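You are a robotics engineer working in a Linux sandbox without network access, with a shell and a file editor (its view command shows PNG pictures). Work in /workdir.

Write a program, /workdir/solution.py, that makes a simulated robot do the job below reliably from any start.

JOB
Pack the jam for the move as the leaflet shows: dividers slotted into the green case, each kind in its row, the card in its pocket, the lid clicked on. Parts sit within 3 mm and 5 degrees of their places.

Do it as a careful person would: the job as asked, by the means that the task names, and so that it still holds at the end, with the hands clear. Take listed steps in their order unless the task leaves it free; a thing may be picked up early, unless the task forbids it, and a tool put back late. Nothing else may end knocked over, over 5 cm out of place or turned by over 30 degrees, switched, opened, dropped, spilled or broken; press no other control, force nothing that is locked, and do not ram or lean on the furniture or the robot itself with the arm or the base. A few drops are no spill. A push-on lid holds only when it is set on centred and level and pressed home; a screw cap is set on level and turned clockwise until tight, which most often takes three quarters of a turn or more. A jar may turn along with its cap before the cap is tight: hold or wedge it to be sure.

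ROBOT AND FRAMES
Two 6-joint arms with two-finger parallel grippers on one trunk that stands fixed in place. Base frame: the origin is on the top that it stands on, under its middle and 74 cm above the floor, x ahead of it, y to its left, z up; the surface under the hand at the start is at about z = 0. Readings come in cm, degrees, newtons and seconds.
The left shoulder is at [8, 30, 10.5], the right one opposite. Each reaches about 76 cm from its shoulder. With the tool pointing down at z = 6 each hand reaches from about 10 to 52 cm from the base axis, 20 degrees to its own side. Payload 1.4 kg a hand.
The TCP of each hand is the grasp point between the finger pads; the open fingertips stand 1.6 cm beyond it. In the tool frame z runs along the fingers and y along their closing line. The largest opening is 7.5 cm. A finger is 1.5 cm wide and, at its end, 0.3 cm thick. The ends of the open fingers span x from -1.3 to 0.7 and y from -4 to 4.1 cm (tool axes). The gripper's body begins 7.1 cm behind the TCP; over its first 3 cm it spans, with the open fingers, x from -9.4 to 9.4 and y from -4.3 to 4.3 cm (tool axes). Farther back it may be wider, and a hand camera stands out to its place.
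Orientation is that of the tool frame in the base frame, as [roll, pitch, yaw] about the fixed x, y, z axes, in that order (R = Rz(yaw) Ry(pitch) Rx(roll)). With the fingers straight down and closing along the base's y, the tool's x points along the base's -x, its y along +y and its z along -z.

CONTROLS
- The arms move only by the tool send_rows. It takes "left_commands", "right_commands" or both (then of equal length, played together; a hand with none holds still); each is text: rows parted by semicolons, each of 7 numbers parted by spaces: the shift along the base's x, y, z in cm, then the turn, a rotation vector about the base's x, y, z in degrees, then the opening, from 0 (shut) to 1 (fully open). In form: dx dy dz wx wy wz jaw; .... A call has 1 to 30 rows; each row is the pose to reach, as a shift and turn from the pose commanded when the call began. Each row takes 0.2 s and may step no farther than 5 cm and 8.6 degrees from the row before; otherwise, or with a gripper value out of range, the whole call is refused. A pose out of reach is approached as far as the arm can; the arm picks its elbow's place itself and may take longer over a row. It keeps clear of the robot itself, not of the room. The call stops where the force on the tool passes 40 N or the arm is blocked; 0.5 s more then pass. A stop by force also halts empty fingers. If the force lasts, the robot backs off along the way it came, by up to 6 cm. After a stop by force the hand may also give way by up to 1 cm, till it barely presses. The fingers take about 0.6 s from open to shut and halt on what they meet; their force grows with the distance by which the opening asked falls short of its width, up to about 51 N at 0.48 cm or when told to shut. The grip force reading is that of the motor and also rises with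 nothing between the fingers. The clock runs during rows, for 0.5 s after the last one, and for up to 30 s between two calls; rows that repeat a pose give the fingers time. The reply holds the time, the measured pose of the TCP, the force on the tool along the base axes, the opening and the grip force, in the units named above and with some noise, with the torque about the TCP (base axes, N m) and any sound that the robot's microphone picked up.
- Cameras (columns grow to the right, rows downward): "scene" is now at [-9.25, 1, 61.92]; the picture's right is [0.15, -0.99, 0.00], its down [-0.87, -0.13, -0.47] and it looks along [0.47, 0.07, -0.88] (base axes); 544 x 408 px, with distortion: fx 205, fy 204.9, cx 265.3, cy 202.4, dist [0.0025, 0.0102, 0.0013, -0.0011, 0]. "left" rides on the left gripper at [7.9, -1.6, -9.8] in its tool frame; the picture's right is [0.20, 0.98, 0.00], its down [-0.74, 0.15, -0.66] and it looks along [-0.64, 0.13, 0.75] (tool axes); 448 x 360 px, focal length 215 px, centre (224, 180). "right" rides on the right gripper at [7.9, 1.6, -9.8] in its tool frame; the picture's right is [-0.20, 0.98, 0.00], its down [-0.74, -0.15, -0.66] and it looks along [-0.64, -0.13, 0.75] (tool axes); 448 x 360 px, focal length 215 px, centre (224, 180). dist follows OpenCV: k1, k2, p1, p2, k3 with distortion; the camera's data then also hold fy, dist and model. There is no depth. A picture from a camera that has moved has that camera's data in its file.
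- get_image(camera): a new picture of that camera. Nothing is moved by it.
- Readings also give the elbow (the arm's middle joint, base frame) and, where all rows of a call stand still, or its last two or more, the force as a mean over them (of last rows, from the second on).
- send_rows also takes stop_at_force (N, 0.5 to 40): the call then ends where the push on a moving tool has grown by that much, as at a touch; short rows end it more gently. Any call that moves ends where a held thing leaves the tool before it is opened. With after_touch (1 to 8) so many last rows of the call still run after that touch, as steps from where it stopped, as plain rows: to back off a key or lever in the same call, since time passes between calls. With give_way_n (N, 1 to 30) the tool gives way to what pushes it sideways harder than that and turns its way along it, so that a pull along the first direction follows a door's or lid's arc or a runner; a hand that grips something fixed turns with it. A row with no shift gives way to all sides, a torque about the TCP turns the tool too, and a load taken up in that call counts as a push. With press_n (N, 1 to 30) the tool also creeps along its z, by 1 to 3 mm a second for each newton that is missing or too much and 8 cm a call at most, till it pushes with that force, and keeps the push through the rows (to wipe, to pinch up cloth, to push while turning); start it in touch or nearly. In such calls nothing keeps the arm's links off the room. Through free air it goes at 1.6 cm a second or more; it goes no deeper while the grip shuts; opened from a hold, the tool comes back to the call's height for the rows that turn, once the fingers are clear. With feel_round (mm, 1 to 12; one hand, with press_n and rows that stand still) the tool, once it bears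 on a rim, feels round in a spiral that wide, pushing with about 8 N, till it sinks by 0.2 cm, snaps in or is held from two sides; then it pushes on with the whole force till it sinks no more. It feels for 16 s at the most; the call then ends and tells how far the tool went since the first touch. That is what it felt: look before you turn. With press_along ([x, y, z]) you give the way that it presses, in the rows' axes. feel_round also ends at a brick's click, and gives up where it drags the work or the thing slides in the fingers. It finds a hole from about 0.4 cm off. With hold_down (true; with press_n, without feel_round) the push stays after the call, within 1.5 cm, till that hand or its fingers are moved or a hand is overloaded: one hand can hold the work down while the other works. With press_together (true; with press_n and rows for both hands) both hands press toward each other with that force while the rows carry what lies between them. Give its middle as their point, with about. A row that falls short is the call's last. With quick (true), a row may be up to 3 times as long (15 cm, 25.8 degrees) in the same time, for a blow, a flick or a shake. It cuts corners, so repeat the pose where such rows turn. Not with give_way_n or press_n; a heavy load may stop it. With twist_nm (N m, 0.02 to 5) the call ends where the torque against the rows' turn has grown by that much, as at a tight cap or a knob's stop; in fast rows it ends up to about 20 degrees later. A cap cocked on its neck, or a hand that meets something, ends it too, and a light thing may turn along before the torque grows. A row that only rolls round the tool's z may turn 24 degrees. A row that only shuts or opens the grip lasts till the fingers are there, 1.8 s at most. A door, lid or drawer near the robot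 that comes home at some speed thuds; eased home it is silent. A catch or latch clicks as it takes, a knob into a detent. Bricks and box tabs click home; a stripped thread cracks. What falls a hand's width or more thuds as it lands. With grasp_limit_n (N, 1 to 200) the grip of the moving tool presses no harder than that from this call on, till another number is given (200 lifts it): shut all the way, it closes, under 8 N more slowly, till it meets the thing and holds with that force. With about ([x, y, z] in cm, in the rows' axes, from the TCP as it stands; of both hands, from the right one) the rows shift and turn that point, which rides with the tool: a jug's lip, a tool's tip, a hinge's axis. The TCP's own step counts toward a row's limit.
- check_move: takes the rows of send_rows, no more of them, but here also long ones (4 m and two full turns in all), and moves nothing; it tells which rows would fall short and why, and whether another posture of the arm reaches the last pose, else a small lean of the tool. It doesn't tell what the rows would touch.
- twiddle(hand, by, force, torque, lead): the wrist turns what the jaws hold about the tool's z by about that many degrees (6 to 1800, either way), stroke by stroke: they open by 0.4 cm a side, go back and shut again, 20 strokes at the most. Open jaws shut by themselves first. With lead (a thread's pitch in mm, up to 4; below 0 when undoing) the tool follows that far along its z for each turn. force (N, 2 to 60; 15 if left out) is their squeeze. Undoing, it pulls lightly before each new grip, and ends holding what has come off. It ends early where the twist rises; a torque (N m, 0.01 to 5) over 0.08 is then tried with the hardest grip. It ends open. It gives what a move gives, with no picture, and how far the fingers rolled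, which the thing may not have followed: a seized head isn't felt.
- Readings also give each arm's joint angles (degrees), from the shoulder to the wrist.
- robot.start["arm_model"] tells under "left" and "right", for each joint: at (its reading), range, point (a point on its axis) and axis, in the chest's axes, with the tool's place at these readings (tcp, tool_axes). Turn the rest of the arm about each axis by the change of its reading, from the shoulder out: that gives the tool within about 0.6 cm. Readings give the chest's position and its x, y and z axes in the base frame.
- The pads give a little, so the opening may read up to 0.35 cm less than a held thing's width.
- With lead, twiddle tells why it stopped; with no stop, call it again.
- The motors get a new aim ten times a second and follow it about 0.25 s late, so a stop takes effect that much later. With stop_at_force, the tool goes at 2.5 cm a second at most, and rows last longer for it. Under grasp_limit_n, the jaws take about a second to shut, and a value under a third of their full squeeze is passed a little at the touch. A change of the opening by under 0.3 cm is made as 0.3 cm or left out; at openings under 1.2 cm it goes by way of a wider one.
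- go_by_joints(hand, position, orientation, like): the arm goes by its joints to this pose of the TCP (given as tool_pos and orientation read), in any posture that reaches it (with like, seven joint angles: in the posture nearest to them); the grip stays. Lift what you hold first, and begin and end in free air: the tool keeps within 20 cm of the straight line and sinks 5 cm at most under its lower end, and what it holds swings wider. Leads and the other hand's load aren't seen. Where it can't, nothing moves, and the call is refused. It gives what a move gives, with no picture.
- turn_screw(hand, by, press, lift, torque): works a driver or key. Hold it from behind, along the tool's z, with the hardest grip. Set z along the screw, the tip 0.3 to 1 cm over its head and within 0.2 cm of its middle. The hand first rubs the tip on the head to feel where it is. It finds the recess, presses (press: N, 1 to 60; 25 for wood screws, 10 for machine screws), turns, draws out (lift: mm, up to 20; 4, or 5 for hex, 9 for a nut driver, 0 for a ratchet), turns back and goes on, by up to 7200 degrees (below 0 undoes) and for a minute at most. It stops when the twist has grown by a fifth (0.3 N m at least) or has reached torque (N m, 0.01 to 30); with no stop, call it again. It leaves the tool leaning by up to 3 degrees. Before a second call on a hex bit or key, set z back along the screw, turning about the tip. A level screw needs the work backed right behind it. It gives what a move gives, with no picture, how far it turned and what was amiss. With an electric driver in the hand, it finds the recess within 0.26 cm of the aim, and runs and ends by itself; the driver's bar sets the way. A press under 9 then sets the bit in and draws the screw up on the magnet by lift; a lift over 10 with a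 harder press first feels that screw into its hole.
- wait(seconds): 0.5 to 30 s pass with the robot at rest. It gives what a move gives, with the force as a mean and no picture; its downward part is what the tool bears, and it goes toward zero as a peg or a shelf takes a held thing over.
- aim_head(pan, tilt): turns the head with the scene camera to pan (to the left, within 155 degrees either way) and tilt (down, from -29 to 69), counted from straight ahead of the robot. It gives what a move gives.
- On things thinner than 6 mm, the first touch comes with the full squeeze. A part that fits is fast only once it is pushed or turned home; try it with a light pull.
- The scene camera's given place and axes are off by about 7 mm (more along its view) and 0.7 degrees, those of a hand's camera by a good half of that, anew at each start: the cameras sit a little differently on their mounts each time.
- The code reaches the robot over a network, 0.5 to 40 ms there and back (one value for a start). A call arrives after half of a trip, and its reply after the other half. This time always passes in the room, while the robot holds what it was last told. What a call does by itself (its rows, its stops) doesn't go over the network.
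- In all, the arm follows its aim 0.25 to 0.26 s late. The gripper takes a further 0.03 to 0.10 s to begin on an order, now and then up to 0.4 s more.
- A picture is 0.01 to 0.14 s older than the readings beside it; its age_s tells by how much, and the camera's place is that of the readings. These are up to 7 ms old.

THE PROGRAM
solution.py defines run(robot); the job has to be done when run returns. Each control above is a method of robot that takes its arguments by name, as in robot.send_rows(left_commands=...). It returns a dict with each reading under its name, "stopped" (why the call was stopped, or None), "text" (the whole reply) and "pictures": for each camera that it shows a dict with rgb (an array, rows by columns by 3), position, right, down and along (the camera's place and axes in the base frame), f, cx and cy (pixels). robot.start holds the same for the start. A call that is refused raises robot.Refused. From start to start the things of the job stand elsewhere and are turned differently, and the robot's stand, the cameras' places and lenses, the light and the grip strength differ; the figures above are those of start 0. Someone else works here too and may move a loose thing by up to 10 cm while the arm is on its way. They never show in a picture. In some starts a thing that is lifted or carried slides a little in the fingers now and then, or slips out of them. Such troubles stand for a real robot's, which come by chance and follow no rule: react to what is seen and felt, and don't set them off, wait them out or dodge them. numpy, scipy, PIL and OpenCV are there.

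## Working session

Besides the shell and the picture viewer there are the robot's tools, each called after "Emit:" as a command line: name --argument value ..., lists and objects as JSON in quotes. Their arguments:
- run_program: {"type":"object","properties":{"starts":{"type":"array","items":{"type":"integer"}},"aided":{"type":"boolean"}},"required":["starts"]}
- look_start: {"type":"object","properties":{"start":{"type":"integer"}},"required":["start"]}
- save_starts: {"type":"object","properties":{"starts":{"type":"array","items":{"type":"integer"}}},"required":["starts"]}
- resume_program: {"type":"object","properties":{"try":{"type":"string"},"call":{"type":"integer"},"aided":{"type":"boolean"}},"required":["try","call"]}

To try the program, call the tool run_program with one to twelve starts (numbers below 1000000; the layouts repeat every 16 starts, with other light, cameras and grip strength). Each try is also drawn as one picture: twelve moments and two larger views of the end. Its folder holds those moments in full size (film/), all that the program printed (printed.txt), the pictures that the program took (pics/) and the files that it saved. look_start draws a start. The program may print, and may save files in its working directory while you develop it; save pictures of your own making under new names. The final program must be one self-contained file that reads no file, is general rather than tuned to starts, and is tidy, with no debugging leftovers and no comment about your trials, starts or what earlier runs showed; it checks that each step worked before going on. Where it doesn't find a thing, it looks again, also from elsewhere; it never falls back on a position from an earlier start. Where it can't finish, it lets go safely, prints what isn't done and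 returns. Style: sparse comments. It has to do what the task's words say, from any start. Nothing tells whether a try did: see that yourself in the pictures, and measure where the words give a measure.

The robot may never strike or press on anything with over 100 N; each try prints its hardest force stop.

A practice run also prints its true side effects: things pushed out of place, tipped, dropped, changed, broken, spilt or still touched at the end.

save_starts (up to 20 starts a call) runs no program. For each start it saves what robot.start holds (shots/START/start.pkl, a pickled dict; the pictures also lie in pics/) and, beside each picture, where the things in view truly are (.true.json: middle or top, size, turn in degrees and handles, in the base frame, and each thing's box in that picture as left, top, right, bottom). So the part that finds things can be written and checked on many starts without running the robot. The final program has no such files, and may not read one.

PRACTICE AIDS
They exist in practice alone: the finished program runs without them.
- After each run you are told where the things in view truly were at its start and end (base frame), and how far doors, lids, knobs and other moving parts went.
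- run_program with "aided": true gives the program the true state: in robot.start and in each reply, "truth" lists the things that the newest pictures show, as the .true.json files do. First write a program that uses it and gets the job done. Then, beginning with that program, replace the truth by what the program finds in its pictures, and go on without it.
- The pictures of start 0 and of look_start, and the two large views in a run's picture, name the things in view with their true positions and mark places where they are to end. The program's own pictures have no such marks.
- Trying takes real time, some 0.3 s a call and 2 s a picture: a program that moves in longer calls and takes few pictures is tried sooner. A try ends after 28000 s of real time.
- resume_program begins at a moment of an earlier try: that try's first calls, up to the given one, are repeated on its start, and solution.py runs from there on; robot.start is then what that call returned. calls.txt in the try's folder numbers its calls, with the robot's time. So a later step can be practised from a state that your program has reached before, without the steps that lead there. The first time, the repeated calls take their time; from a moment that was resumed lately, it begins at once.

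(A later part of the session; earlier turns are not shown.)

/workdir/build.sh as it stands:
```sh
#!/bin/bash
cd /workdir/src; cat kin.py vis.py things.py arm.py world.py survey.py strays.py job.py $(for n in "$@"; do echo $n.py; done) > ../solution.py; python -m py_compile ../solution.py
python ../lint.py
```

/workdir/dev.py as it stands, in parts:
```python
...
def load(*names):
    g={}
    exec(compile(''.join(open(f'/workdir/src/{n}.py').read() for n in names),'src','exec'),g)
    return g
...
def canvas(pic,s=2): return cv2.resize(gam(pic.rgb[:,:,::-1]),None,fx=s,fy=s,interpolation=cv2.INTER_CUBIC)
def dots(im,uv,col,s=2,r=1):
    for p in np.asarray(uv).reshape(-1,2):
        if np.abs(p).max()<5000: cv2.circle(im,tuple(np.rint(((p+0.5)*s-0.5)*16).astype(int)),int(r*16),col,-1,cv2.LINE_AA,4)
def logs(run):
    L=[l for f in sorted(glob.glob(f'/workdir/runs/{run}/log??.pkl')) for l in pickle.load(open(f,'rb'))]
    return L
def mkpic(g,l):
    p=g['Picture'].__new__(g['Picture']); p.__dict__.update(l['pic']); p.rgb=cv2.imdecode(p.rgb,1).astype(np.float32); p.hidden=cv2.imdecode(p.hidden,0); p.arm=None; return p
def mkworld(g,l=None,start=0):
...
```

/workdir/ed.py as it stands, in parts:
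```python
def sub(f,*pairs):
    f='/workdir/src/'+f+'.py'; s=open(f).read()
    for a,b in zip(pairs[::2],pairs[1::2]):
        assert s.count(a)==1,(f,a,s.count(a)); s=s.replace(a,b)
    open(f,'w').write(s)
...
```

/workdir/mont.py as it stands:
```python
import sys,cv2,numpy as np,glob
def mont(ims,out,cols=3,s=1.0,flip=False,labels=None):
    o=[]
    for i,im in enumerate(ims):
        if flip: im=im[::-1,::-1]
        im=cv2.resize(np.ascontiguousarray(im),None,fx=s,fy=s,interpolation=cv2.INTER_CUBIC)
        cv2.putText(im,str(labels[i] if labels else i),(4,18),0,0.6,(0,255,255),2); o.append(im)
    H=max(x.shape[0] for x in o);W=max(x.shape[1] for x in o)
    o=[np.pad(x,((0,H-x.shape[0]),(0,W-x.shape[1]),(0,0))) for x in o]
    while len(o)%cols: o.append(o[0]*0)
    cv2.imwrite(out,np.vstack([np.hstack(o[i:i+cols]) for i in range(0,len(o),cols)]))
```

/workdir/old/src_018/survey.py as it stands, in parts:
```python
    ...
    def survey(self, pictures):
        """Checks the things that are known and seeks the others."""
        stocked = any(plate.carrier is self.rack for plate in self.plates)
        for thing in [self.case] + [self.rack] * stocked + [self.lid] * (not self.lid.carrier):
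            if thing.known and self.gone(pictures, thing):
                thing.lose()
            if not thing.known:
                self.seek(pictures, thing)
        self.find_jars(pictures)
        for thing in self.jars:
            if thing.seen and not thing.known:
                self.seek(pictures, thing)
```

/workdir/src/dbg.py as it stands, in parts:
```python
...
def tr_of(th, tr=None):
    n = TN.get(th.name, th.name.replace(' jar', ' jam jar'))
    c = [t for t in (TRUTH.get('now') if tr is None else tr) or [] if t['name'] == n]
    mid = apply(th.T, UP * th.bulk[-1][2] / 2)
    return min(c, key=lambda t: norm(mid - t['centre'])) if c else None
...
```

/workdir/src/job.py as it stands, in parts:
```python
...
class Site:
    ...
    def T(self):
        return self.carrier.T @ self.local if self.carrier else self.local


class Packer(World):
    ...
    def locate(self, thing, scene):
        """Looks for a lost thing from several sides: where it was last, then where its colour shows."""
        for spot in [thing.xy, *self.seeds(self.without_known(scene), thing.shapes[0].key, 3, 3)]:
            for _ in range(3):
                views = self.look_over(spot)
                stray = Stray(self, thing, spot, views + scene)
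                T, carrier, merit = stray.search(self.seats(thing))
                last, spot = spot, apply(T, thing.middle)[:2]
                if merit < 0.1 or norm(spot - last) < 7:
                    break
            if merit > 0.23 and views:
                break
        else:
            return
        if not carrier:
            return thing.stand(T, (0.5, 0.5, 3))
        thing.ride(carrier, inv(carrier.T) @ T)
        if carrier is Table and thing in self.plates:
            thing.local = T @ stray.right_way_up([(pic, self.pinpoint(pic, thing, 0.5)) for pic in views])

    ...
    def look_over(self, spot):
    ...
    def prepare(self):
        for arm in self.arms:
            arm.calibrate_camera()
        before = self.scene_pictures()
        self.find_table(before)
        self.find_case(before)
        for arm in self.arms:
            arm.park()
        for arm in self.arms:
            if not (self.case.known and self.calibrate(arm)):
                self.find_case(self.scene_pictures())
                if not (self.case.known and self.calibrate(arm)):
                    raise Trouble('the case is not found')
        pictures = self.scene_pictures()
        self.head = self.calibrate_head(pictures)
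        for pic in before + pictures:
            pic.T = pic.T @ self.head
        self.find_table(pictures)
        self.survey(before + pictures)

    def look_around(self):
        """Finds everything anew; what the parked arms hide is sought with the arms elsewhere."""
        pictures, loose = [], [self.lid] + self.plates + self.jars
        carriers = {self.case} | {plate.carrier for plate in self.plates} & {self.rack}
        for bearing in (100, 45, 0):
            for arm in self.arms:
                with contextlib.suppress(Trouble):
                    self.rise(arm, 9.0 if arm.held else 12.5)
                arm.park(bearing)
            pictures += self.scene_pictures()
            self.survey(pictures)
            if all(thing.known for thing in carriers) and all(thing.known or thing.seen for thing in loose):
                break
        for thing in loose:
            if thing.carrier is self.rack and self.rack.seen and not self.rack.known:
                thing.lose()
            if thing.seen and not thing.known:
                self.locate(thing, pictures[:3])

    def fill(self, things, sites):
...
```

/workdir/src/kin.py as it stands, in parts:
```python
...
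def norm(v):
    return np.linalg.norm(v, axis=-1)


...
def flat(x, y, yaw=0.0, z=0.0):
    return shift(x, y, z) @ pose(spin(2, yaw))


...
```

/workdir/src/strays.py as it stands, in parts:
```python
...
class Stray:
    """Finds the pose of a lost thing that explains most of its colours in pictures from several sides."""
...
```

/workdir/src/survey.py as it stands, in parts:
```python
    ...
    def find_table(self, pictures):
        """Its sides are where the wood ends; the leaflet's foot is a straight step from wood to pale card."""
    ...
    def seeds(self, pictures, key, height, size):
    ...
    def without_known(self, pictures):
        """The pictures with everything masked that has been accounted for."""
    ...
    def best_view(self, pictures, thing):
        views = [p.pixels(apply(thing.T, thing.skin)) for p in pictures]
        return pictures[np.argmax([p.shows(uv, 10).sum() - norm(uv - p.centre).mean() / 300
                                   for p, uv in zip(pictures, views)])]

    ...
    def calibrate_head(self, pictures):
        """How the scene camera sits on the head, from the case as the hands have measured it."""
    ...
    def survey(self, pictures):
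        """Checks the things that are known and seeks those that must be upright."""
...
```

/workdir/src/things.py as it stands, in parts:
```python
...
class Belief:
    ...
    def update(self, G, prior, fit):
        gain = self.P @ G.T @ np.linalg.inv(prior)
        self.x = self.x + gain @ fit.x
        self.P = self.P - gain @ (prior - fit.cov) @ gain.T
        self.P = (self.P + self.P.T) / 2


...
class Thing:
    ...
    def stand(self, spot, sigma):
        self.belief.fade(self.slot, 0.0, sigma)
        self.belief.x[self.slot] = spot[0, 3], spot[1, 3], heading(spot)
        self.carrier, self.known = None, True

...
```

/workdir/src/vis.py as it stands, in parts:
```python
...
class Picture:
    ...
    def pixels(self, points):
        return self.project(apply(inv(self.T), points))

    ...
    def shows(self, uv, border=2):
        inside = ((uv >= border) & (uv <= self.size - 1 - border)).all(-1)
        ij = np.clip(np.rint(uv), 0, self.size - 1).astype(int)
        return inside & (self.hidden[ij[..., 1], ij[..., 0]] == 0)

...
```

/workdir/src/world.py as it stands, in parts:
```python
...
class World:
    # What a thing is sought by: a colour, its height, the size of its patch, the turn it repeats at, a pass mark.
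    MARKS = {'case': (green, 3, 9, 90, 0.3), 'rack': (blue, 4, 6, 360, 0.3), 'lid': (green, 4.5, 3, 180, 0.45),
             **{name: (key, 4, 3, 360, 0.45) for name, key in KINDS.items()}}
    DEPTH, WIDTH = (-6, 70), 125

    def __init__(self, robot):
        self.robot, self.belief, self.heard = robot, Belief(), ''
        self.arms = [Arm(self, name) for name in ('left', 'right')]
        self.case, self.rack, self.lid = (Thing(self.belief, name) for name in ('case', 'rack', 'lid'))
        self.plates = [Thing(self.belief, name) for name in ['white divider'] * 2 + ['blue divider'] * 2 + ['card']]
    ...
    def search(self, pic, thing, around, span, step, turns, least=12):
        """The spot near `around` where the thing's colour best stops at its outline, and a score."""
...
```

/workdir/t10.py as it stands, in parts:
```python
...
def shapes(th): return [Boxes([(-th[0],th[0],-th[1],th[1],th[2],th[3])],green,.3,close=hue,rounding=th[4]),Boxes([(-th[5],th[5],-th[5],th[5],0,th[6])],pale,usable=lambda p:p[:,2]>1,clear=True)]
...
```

View /workdir/v/a.png

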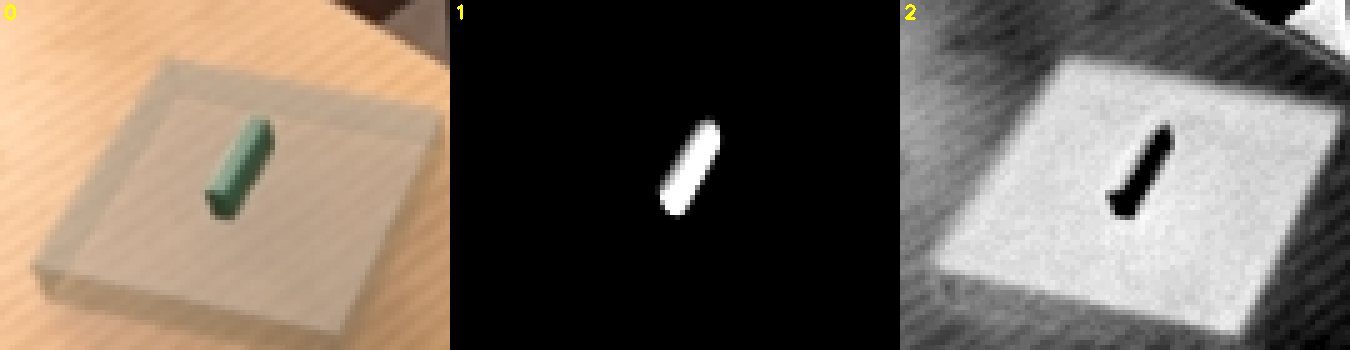

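```bash
cd /workdir; cat > t54.py <<'EOF'
from dev import *
import os
g=load('kin','vis','things','arm','world','survey','strays','job','dbg'); globals().update(g)
runs=sorted(os.path.basename(r) for r in glob.glob('runs/0[23]*_start*') if os.path.exists(r+'/log00.pkl'))
C={}
for run in runs:
    L=pickle.load(open(f'runs/{run}/log00.pkl','rb'))
    S=[l for l in L if l['tag']=='scene']
    if len(S)<6 or S[0]['n']>20: continue
    st=int(run.split('start')[1])
    k=[i for i in range(len(S)) if S[i]['n']<100]
    C[st]=[S[i] for i in k[:3]+k[-3:]]
pickle.dump(C,open('v/surveys.pkl','wb')); print(sorted(C))
EOF
python t54.py
cat > t55.py <<'EOF'
from dev import *
g=load('kin','vis','things','arm','world','survey','strays','job','dbg'); globals().update(g)
C=pickle.load(open('v/surveys.pkl','rb'))
for st,S in sorted(C.items()):
    w=mkworld(g,S[-1]); pics=[mkpic(g,l) for l in S]
    head=w.calibrate_head(pics[3:])
    for p in pics: p.T=p.T@head
    w.find_table(pics[3:])
    tr=[t for l in S[3:] for t in l['truth'] or []]
    out='%2d f%.0f'%(st,pics[0].f[0])
    for th in (w.rack,w.lid):
        key, height, size, period, enough = w.MARKS[th.name]
        pictures=w.without_known(pics); turns=np.arange(0,period,7.5); res=[]
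        for seed in w.seeds(pictures,key,height,size):
            th.stand(flat(*seed),(1,1,4)); pic=w.best_view(pictures,th)
            s0,spot=w.search(pic,th,th.T,4.2,0.6,turns,30)
            score,spot=w.search(pic,th,spot,0.9,0.3,np.arange(-6,7,2),30)
            th.stand(spot,(1,1,4)); t=tr_of(th,tr); e=norm(np.array(t['centre'][:2])-spot[:2,3]) if t else -1
            res.append((score,spot)); out+='  %.2f/%.2f%s'%(s0,score,'*' if e<3 else ' ')
        th.stand(max(res,key=lambda r:r[0])[1],(1,1,4)); out+=' |'
    print(out,flush=True)
EOF
time python t55.py
```

```text
[0, 1, 2, 3, 4, 5, 6, 7, 8, 9, 10, 11, 12, 13, 14, 15, 16, 17, 18, 19, 20, 21, 22, 23, 24, 25, 26, 27, 28, 29, 30, 31, 32, 33, 34, 35, 36, 37, 38, 39, 40, 41, 42, 43, 44, 45, 46, 47]
 0 f205  0.37/0.38*  0.38/0.40*  0.13/0.07* |  0.54/0.61*  0.14/0.11   0.20/0.14  |
 1 f276  0.62/0.47*  0.58/0.51*  0.28/0.23* |  0.86/0.77*  0.10/0.09   0.10/0.07  |
 2 f216  0.54/0.56*  0.36/0.36*  0.28/0.35* |  0.71/0.71*  0.33/0.39*  0.22/0.27  |
 3 f254  0.59/0.53*  0.60/0.54*  0.15/0.15* |  0.68/0.62*  0.19/0.18   0.21/0.29  |
 4 f212  0.54/0.52*  0.40/0.46*  0.56/0.38* |  0.60/0.63*  0.13/0.13   0.22/0.23  |
 5 f248  0.68/0.62*  0.59/0.55*  0.51/0.35* |  0.80/0.80   0.21/0.20   0.70/0.51  |
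 6 f263  0.23/0.42*  0.18/0.15*  0.64/0.65* |  0.03/0.04   0.22/0.20   0.27/0.21  |
 7 f284  0.17/0.13*  0.12/0.06*  0.08/0.05* |  0.30/0.21   0.21/0.42   0.12/0.09  |
 8 f234  0.64/0.58*  0.65/0.58*  0.44/0.32  |  0.62/0.63*  0.40/0.37*  0.29/0.21  |
 9 f276  0.39/0.42*  0.44/0.41*  0.26/0.29* |  0.87/0.75*  0.08/0.07   0.10/0.10  |
10 f209  0.17/0.17*  0.17/0.20*  0.09/0.08* |  0.11/0.08   0.14/0.11   0.45/0.58  |
11 f228  0.28/0.15   0.19/0.19   0.19/0.13  |  0.13/0.13   0.21/0.23   0.12/0.07  |
12 f256  0.63/0.53*  0.63/0.52*  0.37/0.30  |  0.92/0.81*  0.61/0.63*  0.28/0.22  |
13 f269  0.72/0.56*  0.67/0.56*  0.37/0.34* |  0.82/0.70*  0.11/0.08   0.13/0.09  |
14 f244  0.55/0.47*  0.55/0.46*  0.26/0.25* |  0.95/0.87*  0.37/0.30   0.12/0.12  |
15 f206  0.46/0.48*  0.47/0.48*  0.30/0.31* |  0.48/0.51*  0.23/0.25   0.18/0.18  |
16 f268  0.52/0.50*  0.55/0.50*  0.30/0.29* |  0.84/0.72*  0.17/0.17   0.23/0.18  |
17 f224  0.61/0.44*  0.56/0.43*  0.24/0.25* |  0.61/0.65*  0.31/0.33   0.12/0.09  |
18 f275  0.67/0.52*  0.41/0.41*  0.33/0.24  |  0.75/0.62*  0.45/0.41*  0.21/0.21  |
19 f232  0.69/0.63*  0.67/0.63*  0.40/0.35* |  0.69/0.72*  0.38/0.37   0.14/0.12  |
20 f238  0.79/0.54*  0.63/0.53*  0.59/0.37* |  0.58/0.60*  0.18/0.23   0.10/0.09  |
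21 f208  0.52/0.61*  0.55/0.59*  0.39/0.41* |  0.70/0.70*  0.34/0.40*  0.16/0.17  |
22 f262  0.57/0.56*  0.58/0.56*  0.12/0.09* |  0.54/0.53*  0.24/0.17   0.27/0.28* |
23 f282  0.57/0.49*  0.59/0.51*  0.27/0.23  |  0.85/0.73*  0.25/0.21*  0.30/0.27* |
24 f276  0.76/0.69*  0.73/0.70*  0.38/0.35  |  0.75/0.65*  0.38/0.33*  0.09/0.10  |
25 f264  0.36/0.40*  0.37/0.39*  0.23/0.26* |  0.84/0.74*  0.24/0.25   0.12/0.09  |
26 f260  0.62/0.51*  0.65/0.53*  0.33/0.29* |  0.75/0.65*  0.31/0.21   0.15/0.12  |
27 f243  0.82/0.63*  0.59/0.57*  0.41/0.34  |  0.63/0.71*  0.25/0.24   0.18/0.15  |
28 f261  0.61/0.54*  0.63/0.53*  0.41/0.32  |  0.61/0.57*  0.22/0.17   0.15/0.17  |
29 f252  0.70/0.55*  0.70/0.59*  0.38/0.36* |  0.83/0.72*  0.09/0.09   0.09/0.09  |
30 f226  0.54/0.45*  0.53/0.45*  0.28/0.27* |  0.92/0.84*  0.11/0.10   0.12/0.10  |
31 f235  0.68/0.62*  0.67/0.63*  0.39/0.39* |  0.61/0.62*  0.21/0.24   0.30/0.29* |
32 f205  0.43/0.43*  0.43/0.45*  0.30/0.33* |  0.72/0.75*  0.12/0.08   0.14/0.11  |
33 f265  0.70/0.50*  0.64/0.48*  0.46/0.33* |  0.64/0.70*  0.38/0.29   0.23/0.19  |
34 f236  0.69/0.50*  0.27/0.32*  0.39/0.28* |  0.65/0.70*  0.50/0.43   0.26/0.20  |
35 f216  0.55/0.57*  0.52/0.57*  0.39/0.38* |  0.60/0.66*  0.27/0.32   0.23/0.27  |
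36 f246  0.71/0.48*  0.53/0.45*  0.21/0.20* |  0.57/0.61*  0.15/0.15   0.26/0.26  |
37 f222  0.50/0.59*  0.45/0.51*  0.42/0.30* |  0.77/0.77*  0.17/0.19   0.18/0.11  |
38 f256  0.44/0.44*  0.45/0.44*  0.31/0.33* |  0.73/0.70*  0.18/0.22   0.23/0.20  |
39 f261  0.70/0.53*  0.59/0.52*  0.32/0.25* |  0.81/0.71*  0.35/0.26*  0.26/0.20  |
40 f225  0.60/0.54*  0.54/0.54*  0.38/0.30  |  0.61/0.63*  0.16/0.13   0.13/0.12  |
41 f282  0.40/0.45*  0.43/0.43*  0.26/0.28* |  0.82/0.71*  0.26/0.20   0.34/0.25  |
42 f266  0.65/0.56*  0.66/0.56*  0.36/0.34* |  0.70/0.62*  0.22/0.15   0.14/0.13  |
43 f238  0.75/0.51*  0.51/0.30*  0.34/0.26  |  0.66/0.76*  0.12/0.14   0.12/0.10  |
44 f222  0.58/0.51*  0.59/0.51*  0.34/0.32  |  0.70/0.77*  0.11/0.11   0.16/0.15  |
45 f248  0.68/0.59*  0.68/0.62*  0.37/0.35* |  0.72/0.79*  0.14/0.11   0.14/0.10  |
46 f226  0.51/0.43*  0.50/0.43*  0.25/0.20* |  0.81/0.69*  0.14/0.15   0.18/0.19  |
47 f272  0.38/0.36*  0.51/0.44*  0.40/0.40* |  0.65/0.43*  0.24/0.25   0.22/0.18  |
real	4m38.107s
user	4m37.963s
sys	0m0.264s
```

```bash
cd /workdir; cat > t56.py <<'EOF'
from dev import *
g=load('kin','vis','things','arm','world','survey','strays','job','dbg'); globals().update(g)
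C=pickle.load(open('v/surveys.pkl','rb'))
ims=[];lab=[]
for st in (5,6,7,10,11):
    S=C[st]; print(st,[l['n'] for l in S], [os for os in glob.glob(f'runs/0[23]*_start{st}')])
    p=mkpic(g,S[-1]); im=canvas(p,1); ims.append(im); lab.append(str(st))
mont(ims,'v/a.png',3,1,labels=lab)
EOF
python t56.py
```

```text
5 [14, 16, 18, 55, 57, 59] ['runs/024_start5', 'runs/022_start5', 'runs/021_start5', 'runs/023_start5']
6 [14, 16, 18, 77, 79, 81] ['runs/025_start6', 'runs/023_start6']
7 [14, 16, 18, 74, 76, 78] ['runs/020_start7', 'runs/025_start7']
10 [14, 16, 18, 77, 79, 81] ['runs/025_start10']
11 [14, 16, 18, 81, 83, 85] ['runs/020_start11', 'runs/021_start11', 'runs/023_start11', 'runs/022_start11']
```

View /workdir/v/a.png

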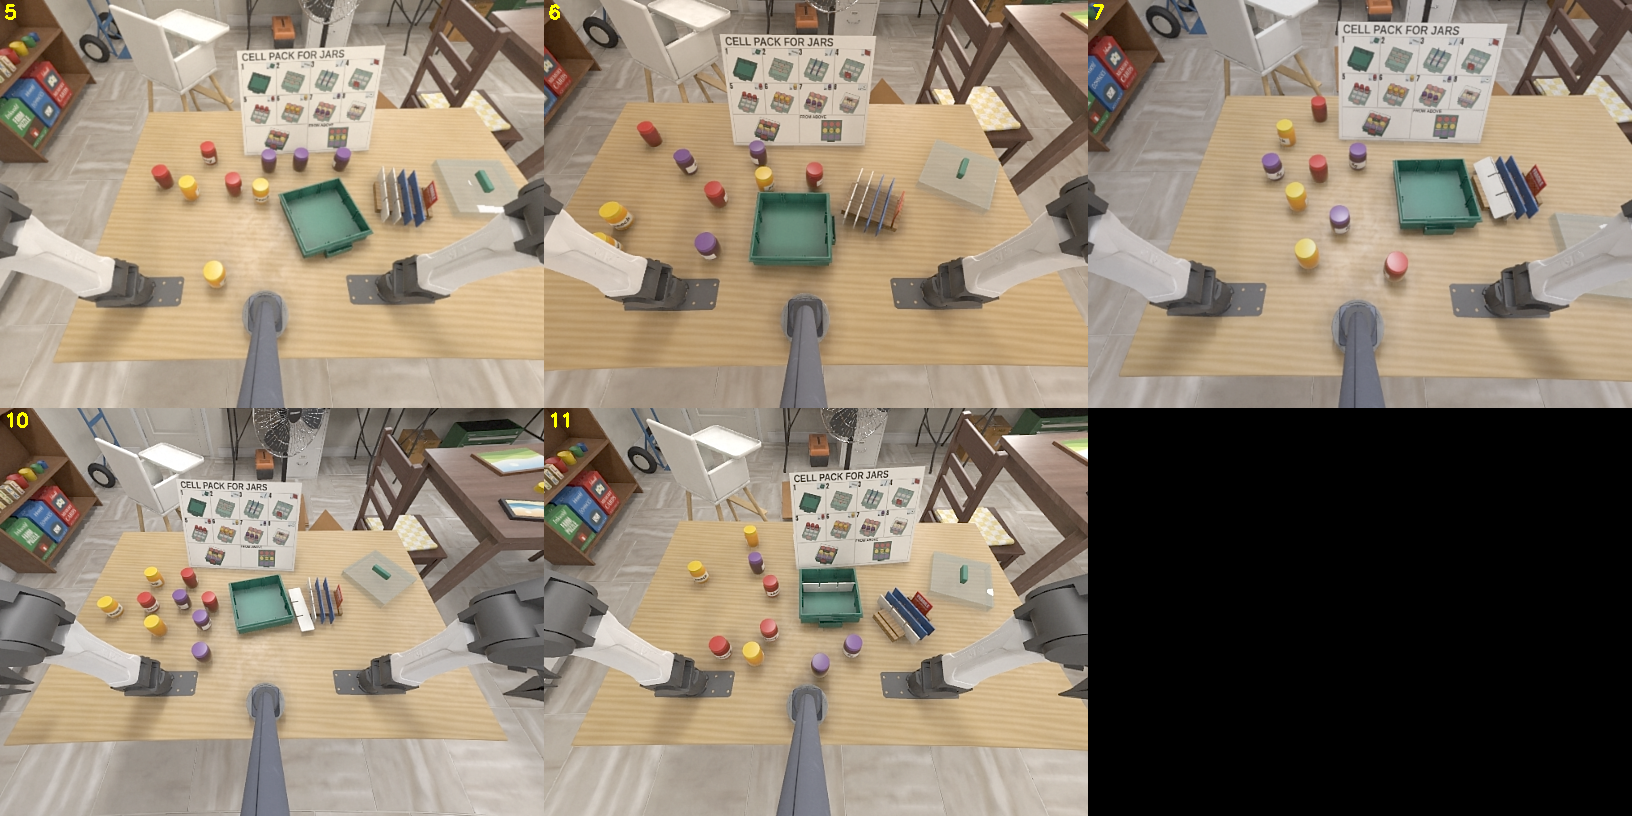

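```bash
cd /workdir; grep -n -E "DROP|drop from|STRAY|LOCATED|TROUBLE|GIVE" runs/032_start43/debug.txt | tail -42 | cut -c1-170; cat > t56.py <<'EOF'
from dev import *
g=load('kin','vis','things','arm','world','survey','strays','job','dbg'); globals().update(g)
L=logs('032_start43'); S=[l for l in L if l['tag']=='scene']
print([l['n'] for l in S])
ims=[]
for l in S[-6:]:
    p=mkpic(g,l); im=canvas(p,1); im[p.hidden>0]=im[p.hidden>0]*0.7+np.array([0,0,60],np.uint8); 
    dots(im,p.pixels(np.array([14.2,30,2.4])),(255,0,0),1,2)
    ims.append(im)
mont(ims[:3],'v/a.png',3,1)
EOF
python t56.py
```

```text
265:LOCATED 402 cherry jar False | true [-5.    8.09 -0.9 ] tilt 90/0
266:TROUBLE 402 the cherry jar is not found
268: STRAY 417 cherry jar 0.39 [13.54 30.23  2.45] [0. 1. 0.] spot [19.2  21.91] t=781
269: STRAY 417 cherry jar 0.22 [13.61 30.41  2.45] [0. 1. 0.] spot [13.54 30.23] t=785
270: STRAY 417 cherry jar 0.22 [13.63 30.42  2.45] [0. 1. 0.] spot [14.5 32.5] t=792
271: STRAY 429 cherry jar 0.00 [ 66.66 -86.03  12.41] [ 0.12  0.81 -0.57] spot [ 53.  -68.5] t=824
272: STRAY 440 cherry jar 0.00 [ 58.1  -85.36  12.38] [0. 1. 0.] spot [ 39.  -68.5] t=849
273:LOCATED 440 cherry jar False | true [-5.    8.09 -0.9 ] tilt 90/0
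274:TROUBLE 440 the cherry jar is not found
276: STRAY 455 cherry jar 0.38 [13.6  30.26  2.45] [0. 1. 0.] spot [19.2  21.91] t=883
277: STRAY 455 cherry jar 0.21 [13.6  30.39  2.45] [0. 1. 0.] spot [13.6  30.26] t=889
278: STRAY 455 cherry jar 0.21 [13.62 30.41  2.45] [0. 1. 0.] spot [14.5 32.5] t=894
279: STRAY 467 cherry jar 0.00 [ 64.25 -84.59  13.1 ] [ 0.  0. -1.] spot [ 53.  -68.5] t=924
280: STRAY 468 cherry jar 0.21 [13.61 30.39  2.45] [0. 1. 0.] spot [11.5 25. ] t=937
281:LOCATED 468 cherry jar False | true [-5.    8.09 -0.9 ] tilt 90/0
282:TROUBLE 468 the cherry jar is not found
284: STRAY 482 cherry jar 0.39 [13.55 30.25  2.45] [0. 1. 0.] spot [19.2  21.91] t=964
285: STRAY 482 cherry jar 0.22 [13.62 30.44  2.45] [0. 1. 0.] spot [13.55 30.25] t=969
286: STRAY 482 cherry jar 0.22 [13.61 30.43  2.45] [0. 1. 0.] spot [14.5 32.5] t=974
287: STRAY 494 cherry jar 0.00 [ 65.2  -88.98  10.88] [-0.07  0.33  0.94] spot [ 54.  -68.5] t=1006
288: STRAY 505 cherry jar 0.00 [ 20.75 -55.76  16.1 ] [ 0.  0. -1.] spot [ 39.  -68.5] t=1031
289:LOCATED 505 cherry jar False | true [-5.    8.09 -0.9 ] tilt 90/0
290:TROUBLE 505 the cherry jar is not found
292: STRAY 520 cherry jar 0.39 [13.58 30.25  2.45] [0. 1. 0.] spot [19.2  21.91] t=1070
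293: STRAY 520 cherry jar 0.23 [13.65 30.44  2.45] [0. 1. 0.] spot [13.58 30.25] t=1077
294: STRAY 520 cherry jar 0.23 [13.63 30.44  2.45] [0. 1. 0.] spot [14.5 32.5] t=1084
295: STRAY 532 cherry jar 0.00 [ 70.16 -66.55  16.4 ] [ 0.  0. -1.] spot [ 53.  -68.5] t=1119
296: STRAY 543 cherry jar 0.00 [ 19.5  -51.98  12.5 ] [ 0.  0. -1.] spot [ 39.  -68.5] t=1151
297:LOCATED 543 cherry jar False | true [-5.    8.09 -0.9 ] tilt 90/0
298:GIVE UP the cherry jar is not found
349:drop from [21.66 10.64 10.79]
350:DROP 598 right peach jar [21.58 10.47  0.  ] pad [21.54 10.33 17.23]
351:TROUBLE 598 the peach jar FAKE fell
361: STRAY 633 peach jar 0.55 [13.55 21.18  2.45] [0. 1. 0.] spot [21.58 10.47] t=1313
362: STRAY 636 peach jar 0.68 [13.56 21.22  2.45] [0. 1. 0.] spot [13.55 21.18] t=1330
363:LOCATED 636 peach jar (array([13.6, 21.2,  2.4]), array([0., 1., 0.]), 'table') | true [ 0.54 -0.42  0.05] tilt 90/90
541:drop from [42.75 13.14 10.23]
542:DROP 815 left fig jar [42.69 13.17  0.  ] pad [42.66 13.13 16.46]
543:TROUBLE 815 the fig jar FAKE fell
553: STRAY 850 fig jar 0.58 [51.48 16.01  2.45] [0. 1. 0.] spot [42.69 13.17] t=1717
554: STRAY 861 fig jar 0.61 [51.39 16.05  2.45] [0. 1. 0.] spot [51.48 16.01] t=1742
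555:LOCATED 861 fig jar (array([51.4, 16.1,  2.4]), array([0., 1., 0.]), 'table') | true [ 0.71 -0.85  0.05] tilt 90/90
[14, 16, 18, 55, 57, 59, 291, 293, 295, 329, 331, 333, 367, 369, 371, 405, 407, 409, 443, 445, 447, 470, 472, 474, 508, 510, 512, 602, 604, 606, 610, 612, 614, 618, 620, 622, 819, 821, 823, 827, 829, 831, 835, 837, 839, 1013, 1015, 1017]
```

View /workdir/v/a.png

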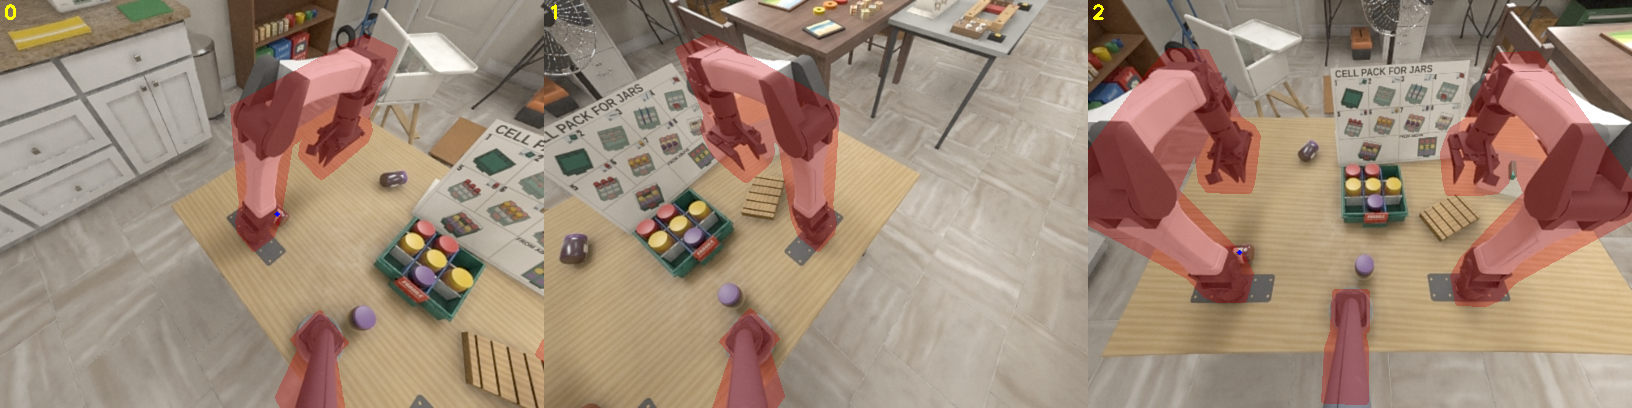

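```bash
cd /workdir; cat ed.py | head -20; cat src/ex6.py src/ex10.py src/ex11.py src/ex12.py; cat > e1.py <<'EOF'
from ed import *
sub('job','''        """Looks for a lost thing from several sides: where it was last, then where its colour shows."""
        for spot in [thing.xy, *self.seeds(self.without_known(scene), thing.shapes[0].key, 3, 3)]:
            for _ in range(3):
                views = self.look_over(spot)
                stray = Stray(self, thing, spot, views + scene)
''','''        """Looks for a missing thing from several sides: where it was last, then where its colour shows."""
        for spot in [thing.xy] * thing.seen + list(self.seeds(self.without_known(scene), thing.shapes[0].key, 3, 3)):
            views = []
            for _ in range(3):
                views = self.look_over(spot) or views
                stray = Stray(self, thing, spot, views + scene[:3])
''','''            return
        if not carrier:
''','''            return
        thing.seen = True
        if not carrier:
''','''            if thing.seen and not thing.known:
                self.locate(thing, pictures[:3])
''','''            if not thing.known:
                self.locate(thing, pictures)
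''','''        self.survey(before + pictures)
''','''        self.survey(before + pictures)
        if not all(thing.known for thing in self.things):
            self.look_around()
''')
sub('world',"'rack': (blue, 4, 6, 360, 0.3)","'rack': (blue, 4, 6, 360, 0.25)")
EOF
python e1.py; cat src/arm.py
```

```text
def sub(f,*pairs):
    f='/workdir/src/'+f+'.py'; s=open(f).read()
    for a,b in zip(pairs[::2],pairs[1::2]):
        assert s.count(a)==1,(f,a,s.count(a)); s=s.replace(a,b)
    open(f,'w').write(s)
def cut(f,a,b,new):
    f='/workdir/src/'+f+'.py'; s=open(f).read(); assert s.count(a)==1,(a,s.count(a)); i=s.index(a); j=s.index(b,i+len(a)) if b else len(s)
    open(f,'w').write(s[:i]+new+s[j:])
def body(w):
    hook(World, 'survey', report)
    steps = list(w.steps())
    try:
        if RESUME:
            for things, sites in steps:
                for site in sites: site.thing = next((t for t in things if t.carrier is w.case and norm(t.T[:2, 3] - site.T[:2, 3]) < 1 and abs(wrap(heading(t.T) - heading(site.T))) < 45), None)
            w.prepare = lambda: None
        w.pack(steps)
    except (Trouble, w.robot.Refused) as e: print('GIVE UP', e)
    finally:
        w.finish(); w.scene_pictures(); final(w)
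RESUME = None
def run(robot): debug_run(robot, body, RESUME)
# fake drops: each thing named in CHANCE falls once, some rows after its first grasp
FUSE, DONE, RNG = [None], set(), [None]
def light(r, w, arm, thing, *a):
    RNG[0] = RNG[0] or np.random.default_rng(int(abs(w.robot.start['left_force'][0] * 1e3 + w.robot.start['right_tool_pos'][2] * 1e4)) + SEED)
    FUSE[0] = None
    if id(thing) not in DONE and thing.name in CHANCE:
        DONE.add(id(thing))
        if RNG[0].random() < CHANCE[thing.name]: FUSE[0] = int(RNG[0].uniform(3, 9) if RNG[0].random() < ROWS[0] else RNG[0].uniform(9, ROWS[1]))
hook(Packer, 'grasp', light)
plain_send = Arm.send
def send(a, path, lift=None):
    k = FUSE[0]
    if k is None or not a.held or lift is not None: return plain_send(a, path, lift)
    if k >= len(path):
        FUSE[0] -= len(path); return plain_send(a, path)
    FUSE[0] = None
    if k > 16: plain_send(a, path[:k - 16]); path, k = path[k - 16:], 16
    rest, path, held, jaw = path[k + 3:], path[:k + 3], a.held, (a.held_width + 1.2) / 7.5
    a.jaw, a.held = np.where(np.arange(len(path)) < k, 0, jaw), None
    plain_send(a, path); a.open_to(jaw * 7.5); a.open_to(0); a.held = held
    if a.width > 0.1: print('FAKE slid', a.world.robot.n); return plain_send(a, rest) if len(rest) else None
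    raise Lost(a.drop(), 'FAKE fell')
Arm.send = send
def body(w):
    steps = [s for s in w.steps() if s[0][0].name not in SKIP]
    try:
        w.prepare()
        for s in steps:
            try: w.fill(*s)
            except Trouble as e:
                print('GIVE UP', e); w.finish()
                for t in s[0]:
                    if t.carrier is Table or not t.known: t.known = t.seen = False; t.carrier = None
    except (Trouble, w.robot.Refused) as e: print('GIVE UP', e)
    finally:
        w.finish(); w.scene_pictures(); final(w)
PLATES = ['white divider', 'blue divider', 'card']
CHANCE, ROWS, SEED, SKIP = {**dict.fromkeys(KINDS, 0.25), 'lid': 0.6, **dict.fromkeys(PLATES, 0.15)}, (0.7, 16), 3, []
# card insertion experiment
def body(w):
    w.prepare()
    for i in range(10):
        things, sites = list(w.steps())[4]
        if i:
            _, arm, thing, site, turn, grip = w.plan(things, sites)
            w.approach(arm, thing, turn, grip); w.take(arm, thing, turn, grip); sites[0].tries = 5; w.put(arm, sites[0])
        else: w.fill(things, sites)
    w.finish()
hook(Arm, 'line', lambda r, a, *x: a.held and a.held.bottom < 4.5 and print('   line', apply(inv(a.world.case.T), a.held.T[:3, 3]), 'bottom %.2f tilt %.1f' % (a.held.bottom, tilt(a.held.T)), a.force))


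# ---------------------------------------------------------------- arms

PAD, TIP = np.array([-0.05, 0, 0.85]), np.array([0.45, 0, 1.55])


class Trouble(Exception):
    pass


class Lost(Trouble):
    def __init__(self, thing, how='is not where it was'):
        super().__init__('the %s %s' % (thing.name, how))
        self.thing = thing


def fingers(points, width):
    """Points of the +y finger, given from its pad, on both fingers."""
    points = np.add(points, [0, width / 2, 0])
    return np.vstack([points, points * [1, -1, 1]])


class Arm:
    """Moves one arm. Joint angles q are as read; poses are the best guess of the true ones."""
    STIFFNESS = np.array([80, 80, 80, 10, 10, 10])
    FRICTION = np.array([0.25, 0.25, 0.3, 0.3, 0.35, 0.45])
    PLAY = np.array([0.14, 0, 0, 0, 0.06, 0.03])
    RIPPLE = np.array([0.07, 0.08, 0.1, 0.15, 0.12, 0.15])
    MOUNT = pose(Rotation.from_matrix([[-0.2028, -0.7385, -0.643], [0.9792, -0.153, -0.1332],
                                       [0, -0.6567, 0.7541]]).as_matrix(), [7.86, 1.62, -9.72])
    FINGER = np.array([(0.57, 0.28, 1.52), (0.6, 0.75, -1.23), (0.62, 2.53, -5.5), (0.62, 2.53, -7),
                       (0.32, 0.01, 1.55), (-0.98, -0.03, 0.97), (-5.67, 0.28, -4.22)])
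    FINGER_SKIN = np.array([(0.45, 0.28, 1.5), (0.45, 0, 1.5), (-1, 0.35, 0.95), (0.6, 0.5, 0.2), (0.6, 0.75, -1.2),
                            (0.6, 1.3, -2.6), (0.6, 1.9, -4), (0.6, 2.5, -5.5), (-2, 0.5, -0.2), (-3.2, 0.8, -1.5),
                            (-4.4, 1.3, -2.9), (-5.7, 1.8, -4.2), (-2.5, 2, -4.5)])
    BODY = np.array([(x, y, -8.2, 2.2) for x in (-1.5, -7) for y in (-4, 0, 4)]
                    + [(-4.4, 0, -11.5, 4.5), (-4.4, 0, -16, 4), (3, 0, -11.5, 1.5)])

    def __init__(self, world, name):
        self.world, self.name, self.belief = world, name, world.belief
        self.chain = Chain(world.robot.start['arm_model'][name])
        self.slot = self.belief.add(np.r_[np.zeros(12), 0.3, 0.15, 0.9, np.zeros(6)],
                                    np.r_[[4] * 6, [0.5] * 9, self.RIPPLE])
        self.mount = self.MOUNT
        if name == 'left':
            self.mount = np.diag([1, -1, 1, 1]) @ self.MOUNT @ np.diag([-1, 1, 1, 1])
        self.read(world.robot.start)
        self.aim, self.command, self.q_seen = self.chain.fk(self.q), self.q, self.q
        self.jaw, self.squeeze, self.held, self.held_width = 1.0, 200, None, 0.0
        self.slack, self.bias, self.lift, self.failures = np.zeros(6), np.zeros(6), 0.0, []

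    def read(self, reply):
        R = Rotation.from_euler('xyz', reply[self.name + '_orientation'], degrees=True).as_matrix()
        self.q = self.chain.ik(pose(R, reply[self.name + '_tool_pos']))
        self.width, self.force = reply[self.name + '_width'], np.array(reply[self.name + '_force'])

    # The true joint angles differ from the readings by offsets, slopes, sag and a local ripple.

    def error(self, q, x=None):
        x = self.belief.x[self.slot] if x is None else x
        T, joints = self.chain.links(q)
        reach = norm((joints - self.chain.base)[..., :2])
        mass = 0.82 * reach[..., 3] + 0.18 * norm((T[..., :3, 3] - self.chain.base)[..., :2])
        lever = np.stack([mass + 0.6 * reach[..., 1], mass - reach[..., 1], mass - reach[..., 2]], -1)
        sag = (x[..., 12:15] * lever / [40, 25, 8]) @ np.eye(6)[1:4]
        return x[..., :6] + x[..., 6:12] * (q - [0, 10, 90, 70, 0, 0]) / 60 + sag + x[..., 15:]

    def true_q(self, x=None):
        return self.q + self.error(self.q, x) - self.PLAY * self.slack

    @property
    def T(self):
        return self.chain.fk(self.true_q())

    def forward(self, q):
        return self.chain.links(q + self.error(q))

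    def solve(self, T):
        q = self.chain.ik(T)
        return q - self.error(q - self.belief.x[self.slot[:6]])

    def solve_leaning(self, T, pivot, margin=1.5, most=45):
        """Joint angles for poses T, leant outward about `pivot` (tool frame) as far as reach needs."""
        point = T[..., :3, :3] @ pivot + T[..., :3, 3]
        away = point - self.chain.base
        bearing = spin(2, np.degrees(np.arctan2(away[..., 1], away[..., 0])))[..., None, :, :]
        leans = most * np.linspace(0, 1, 16) ** 2
        R = bearing @ spin(1, -leans) @ np.swapaxes(bearing, -1, -2) @ T[..., None, :3, :3]
        q = self.solve(pose(R, point[..., None, :] - R @ pivot))
        ok = self.chain.margin(q) > margin
        first = ok.argmax(-1)
        return (np.take_along_axis(q, first[..., None, None], -2)[..., 0, :],
                np.where(ok.any(-1), leans[first], np.inf))

    def hand(self, width):
        """Centres and radii of spheres that stand for the hand, in the tool frame."""
        tips = fingers(self.FINGER_SKIN, width)
        hand = np.vstack([np.c_[tips, np.zeros(len(tips))], self.BODY, np.r_[self.mount[:3, 3] + [0.4, 0, -0.8], 1.9]])
        return hand[:, :3], hand[:, 3]

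    def spheres(self, q, width):
        """Centres and radii for the hand, then the same for the upper arm, the forearm and the wrist."""
        (T, joints), (hand, radii) = self.forward(q), self.hand(width)
        steps = np.linspace(0, 1, 5)[:, None]
        links = np.concatenate([joints[..., i:i + 1, :] * (1 - steps) + joints[..., i + 1:i + 2, :] * steps
                                for i in range(3)], -2)
        return apply(T, hand), radii, links, 4.5

    def clearance(self, q, width=None, ignore=(), load=None, floor=0.0):
        """Least distance of the arm and its load (points in the tool frame) from everything else."""
        hand, radii, links, thickness = self.spheres(q, self.width if width is None else width)
        if load is not None:
            hand = np.concatenate([hand, apply(self.forward(q)[0], load)], -2)
            radii = np.r_[radii, np.zeros(len(load))]
        own = norm(hand[..., None, :] - links[..., None, :4, :]).min(-1) - thickness - 1
        room = np.minimum(np.minimum(self.world.room(hand, ignore, self), own), hand[..., 2] - floor) - radii
        far = self.world.room(links[..., 3:, :], ignore, self) - thickness
        return np.minimum(room.min(-1), far.min(-1))

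    def strain(self, q):
        """How awkward postures are; infinite at the joints' limits."""
        margin = self.chain.margin(q)
        return np.where(margin > 2, 4 / np.maximum(margin, 2) + (q[..., 4] / 30) ** 2 + (q[..., 5] / 127) ** 2, np.inf)

    def misgiving(self, tool):
        """An extra cost for tool poses like those at which a grasp has failed."""
        return sum(6 * np.exp(-(((tool - T) / [1, 1, 1, 5]) ** 2).sum((-1, -2))) for T in self.failures)

    def load(self):
        return apply(self.held.local, self.held.skin) if self.held else None

    # Motion

    def give(self, q):
        """How far the soft joints yield to each newton that the pads bear, in degrees."""
        height = (self.chain.fk(q[..., None, :] + np.eye(7, 6) * 1e-3) @ np.r_[PAD, 1])[..., 2]
        return np.degrees(np.degrees(height[..., :6] - height[..., 6:]) * 10 / self.STIFFNESS)

    def send(self, path, lift=None):
        """Commands rows of joint angles and upward forces; returns why the robot stopped, if it did."""
        lift = np.full(len(path), self.lift) if lift is None else lift
        aims = np.clip(path + self.give(path) * lift[:, None], self.chain.lo + 0.3, self.chain.hi - 0.3)
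        for chunk in np.array_split(np.arange(len(path)), -(-len(path) // 20)):
            part, poses, before = path[chunk], moved(self.chain.fk(aims[chunk]), self.bias), self.q
            rows = np.c_[gap(self.aim, poses), np.full(len(part), self.jaw)]
            text = '; '.join(' '.join('%.3f' % value for value in row) for row in rows)
            reply = self.world.robot.send_rows(**{self.name + '_commands': text})
            self.world.note(reply)
            for step in np.diff(np.vstack([before, part[:-3], self.q]), axis=0):
                self.slack = np.clip(self.slack + step / np.maximum(self.PLAY, 0.05), -1, 1)
            stop = reply['stopped'] or next((key for key in reply if 'out of reach' in key), None)
            if stop:
                self.aim, self.command, self.bias = self.chain.fk(self.q), self.q, np.zeros(6)
            else:
                self.aim, self.command = poses[-1], part[-1]
            for arm in self.world.arms:
                told = arm is self and 'left the tool' in (stop or '')
                if arm.held and (told or arm.width < max(arm.held_width - 0.6, 0.07)):
                    raise Lost(arm.drop(), 'slipped out of the fingers')
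            if stop:
                return stop
        return None

    def drop(self):
        thing, self.held, self.lift = self.held, None, 0.0
        thing.lose()
        self.open_to(self.width + 1.4)
        return thing

    def follow(self, waypoints, speed):
        """Eases through joint waypoints, leading each joint by its friction."""
        knots = np.vstack([self.command, waypoints])
        fine = np.linspace(0, len(knots) - 1, 30 * len(knots))
        dense = np.stack([np.interp(fine, np.arange(len(knots)), column) for column in knots.T], 1)
        poses = self.chain.fk(dense)
        steps = gap(poses[:-1], poses[1:])
        length = np.r_[0, np.cumsum(np.maximum(norm(steps[:, :3]), norm(steps[:, 3:]) / 1.8) / speed + 1e-9)]
        rows = np.arange(int(length[-1]) + 3)
        pace = np.cumsum(np.minimum(np.minimum(rows + 1, len(rows) - rows), 2.5))
        path = np.stack([np.interp(pace / pace[-1] * length[-1], length, column) for column in dense.T], 1)
        trend = path - np.vstack([self.q, self.q, self.q, path])[:len(path)]
        return self.send(path + (self.FRICTION + self.PLAY) * np.tanh(trend / 0.1))

    def line(self, T, pivot=np.zeros(3), speed=2.0):
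        """Takes `pivot` (tool frame) straight to its place at pose T, leaning only where it must."""
        start = self.T @ pose(p=pivot)
        step = gap(start, T @ pose(p=pivot))
        parts = np.linspace(0, 1, int(norm(step[:3]) + norm(step[3:]) / 5) + 2)[1:]
        poses = np.array([moved(start, step * part) for part in parts]) @ pose(p=-pivot)
        path, lean = self.solve_leaning(poses, pivot)
        if np.isinf(lean).any():
            raise Trouble('the %s arm is at the end of its reach' % self.name)
        return self.follow(path, speed)

    def settle(self, T, pivot=np.zeros(3), within=0.08, tries=4):
        """Shakes the joints free of their friction until the readings put the tool at T."""
        goal = self.solve_leaning(T, pivot)[0]
        want = self.chain.fk(goal)
        if norm(gap(self.chain.fk(self.q), want) / [1, 1, 1, 3, 3, 3]) > 0.6:
            self.line(T, pivot)
        shake = np.outer(np.linspace(0.6, 0, 6) * [1, -1, 1, -1, 1, -1], [1, 1, -1, 1, 1, 1])
        for attempt in range(tries + 1):
            now = self.chain.fk(self.q - self.PLAY * self.slack)
            off = norm(gap(now @ pose(p=pivot), want @ pose(p=pivot)) * [1, 1, 0.6, 0.1, 0.1, 0.13])
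            if off < within or attempt == tries:
                return off
            self.bias = self.bias + np.clip(0.7 * gap(now, want), -0.3, 0.3) * (attempt > 0)
            self.send(goal + shake)

    def travel(self, goal):
        """Goes to joint angles by the shortest of some lifted routes that keeps clear."""
        def lifted(q, height, pull):
            T = self.forward(q)[0]
            inward = (self.chain.base - T[:3, 3]) * [1, 1, 0]
            T = pose(p=UP * height + inward * (pull - 28 * pull / norm(inward))) @ T
            via, lean = self.solve_leaning(T, np.zeros(3), 3)
            return via if np.isfinite(lean) else q

        best, load, ignore = (-np.inf, None), self.load(), [self.held]
        ends = self.clearance(np.array([self.q, goal]), None, ignore, load, JAR_TOP)
        for height, pull in [(0, 0), (2, 0), (4, 0), (3, 0.5), (7, 0), (7, 0.5), (7, 1), (12, 0), (12, 1), (17, 1)]:
            knots = np.array([self.q, lifted(self.q, height, pull), lifted(goal, height, pull), goal])
            path = np.vstack([np.linspace(a, b, n) for a, b, n in zip(knots, knots[1:], (6, 40, 6))])
            tips = self.forward(path)[0][:, :3, 3]
            wanted = np.minimum(2.0, np.minimum(ends[0] - 0.2 + 0.2 * norm(tips - tips[0]),
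                                                ends[1] - 0.2 + 0.2 * norm(tips - tips[-1])))
            spare = (self.clearance(path, None, ignore, load, JAR_TOP) - wanted).min()
            if spare > best[0]:
                best = spare, knots
            if spare >= 0:
                break
        if best[0] < -1.2:
            raise Trouble('the %s arm has no free way' % self.name)
        self.bias = np.zeros(6)
        stop = self.follow(best[1][1:], 3.0 if self.held else 4.0)
        if stop:
            raise Trouble('the %s arm was stopped: %s' % (self.name, stop))

    def open_to(self, width, squeeze=200):
        limit = {'grasp_limit_n': squeeze} if squeeze != self.squeeze else {}
        self.jaw, self.squeeze = min(width / 7.5, 1.0), squeeze
        rows = '; '.join(['0 0 0 0 0 0 %.3f' % self.jaw] * 2)
        self.world.note(self.world.robot.send_rows(**{self.name + '_commands': rows}, **limit))

    def parking(self, bearing=100):
        """Out of the way; a load stays over the table."""
        T = flat(*self.chain.base[:2], np.linspace(bearing, 0, 11) * self.chain.side) @ pose(DOWN, (24, 0, 14))
        safe = self.world.on_table(T[:, :3, 3], 11) | (not self.held) | (np.arange(11) == 10)
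        return np.clip(self.solve(T[safe.argmax()]), self.chain.lo + 3, self.chain.hi - 3)

    def park(self, bearing=100):
        if np.abs(self.parking(bearing) - self.q).max() > 8:
            self.travel(self.parking(bearing))

    # The hand camera

    def calibrate_camera(self):
        """Finds how the camera sits on its mount from the fingers' edges at three openings."""
        start, prior, x = self.mount, np.diag([0.35, 0.35, 0.5, 0.35, 0.35, 0.35]) ** 2, np.zeros(6)
        near = -self.chain.side
        for width in (7.5, 4.2, 1.6):
            self.open_to(width)
            pic = self.world.picture(self.name)
            edges = [(a, b, n, side) for a, b, n in ((0, 1, 12), (1, 2, 24)) for side in (1, -1)]
            edges += [(6, 5, 24, -near), (5, 4, 3, -near)] * (width > 3.5) + [(6, 5, 24, near)] * (width > 7)
            points, ways = [], []
            for a, b, n, side in edges:
                a, b = (self.FINGER[[a, b]] + [0, self.width / 2, 0]) * [1, side, 1]
                points.append(a + np.linspace(0.12, 0.88, n)[:, None] * (b - a))
                ways.append(np.tile((b - a) / norm(b - a) * side, (n, 1)))
            points, ways = np.vstack(points), np.vstack(ways)

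            def place(y):
                return inv(start @ twist(x + y))

            fit = Fit(pic, lambda y, _: [(dark, points, picture_normals(pic, place(y), points, ways)[1])],
                      place, prior, (25, 20, 14, 10, 5, 3, 2) if not x.any() else (6, 3, 2))
            if fit.share > 0.5:
                x, prior = x + fit.x, fit.cov + np.eye(6) * 1e-5
        self.mount = start @ twist(x)
        return x.any()

    def look(self):
        """A picture from the hand, with the gripper masked."""
        pic = self.world.picture(self.name)
        self.belief.fade(self.slot[15:], 0.9 * np.exp(-norm(self.q - self.q_seen) / 30), self.RIPPLE)
        self.q_seen, pic.T, pic.arm = self.q, self.T @ self.mount, self
        pic.hidden[283:] = 1
        F = self.FINGER
        for part in ([F[0], F[1], F[4], F[5], F[0] * [1, 0, 1], F[1] * [1, 0, 1], F[5] + [0, 0.35, 0], (-3, 0, -1.3)],
                     [F[1], F[2], F[3], F[6], F[1] * [1, 0, 1], F[3] * [1, 0, 1], (-3, 0, -1.3), (-5.7, 1.5, -5)]):
            for finger in np.split(fingers(part, self.width), 2):
                pic.hide(apply(inv(self.mount), finger), 2)
        return pic
```

```bash
cd /workdir; ./build.sh dbg ex6
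```

```text
ATTR? w sum 288
```

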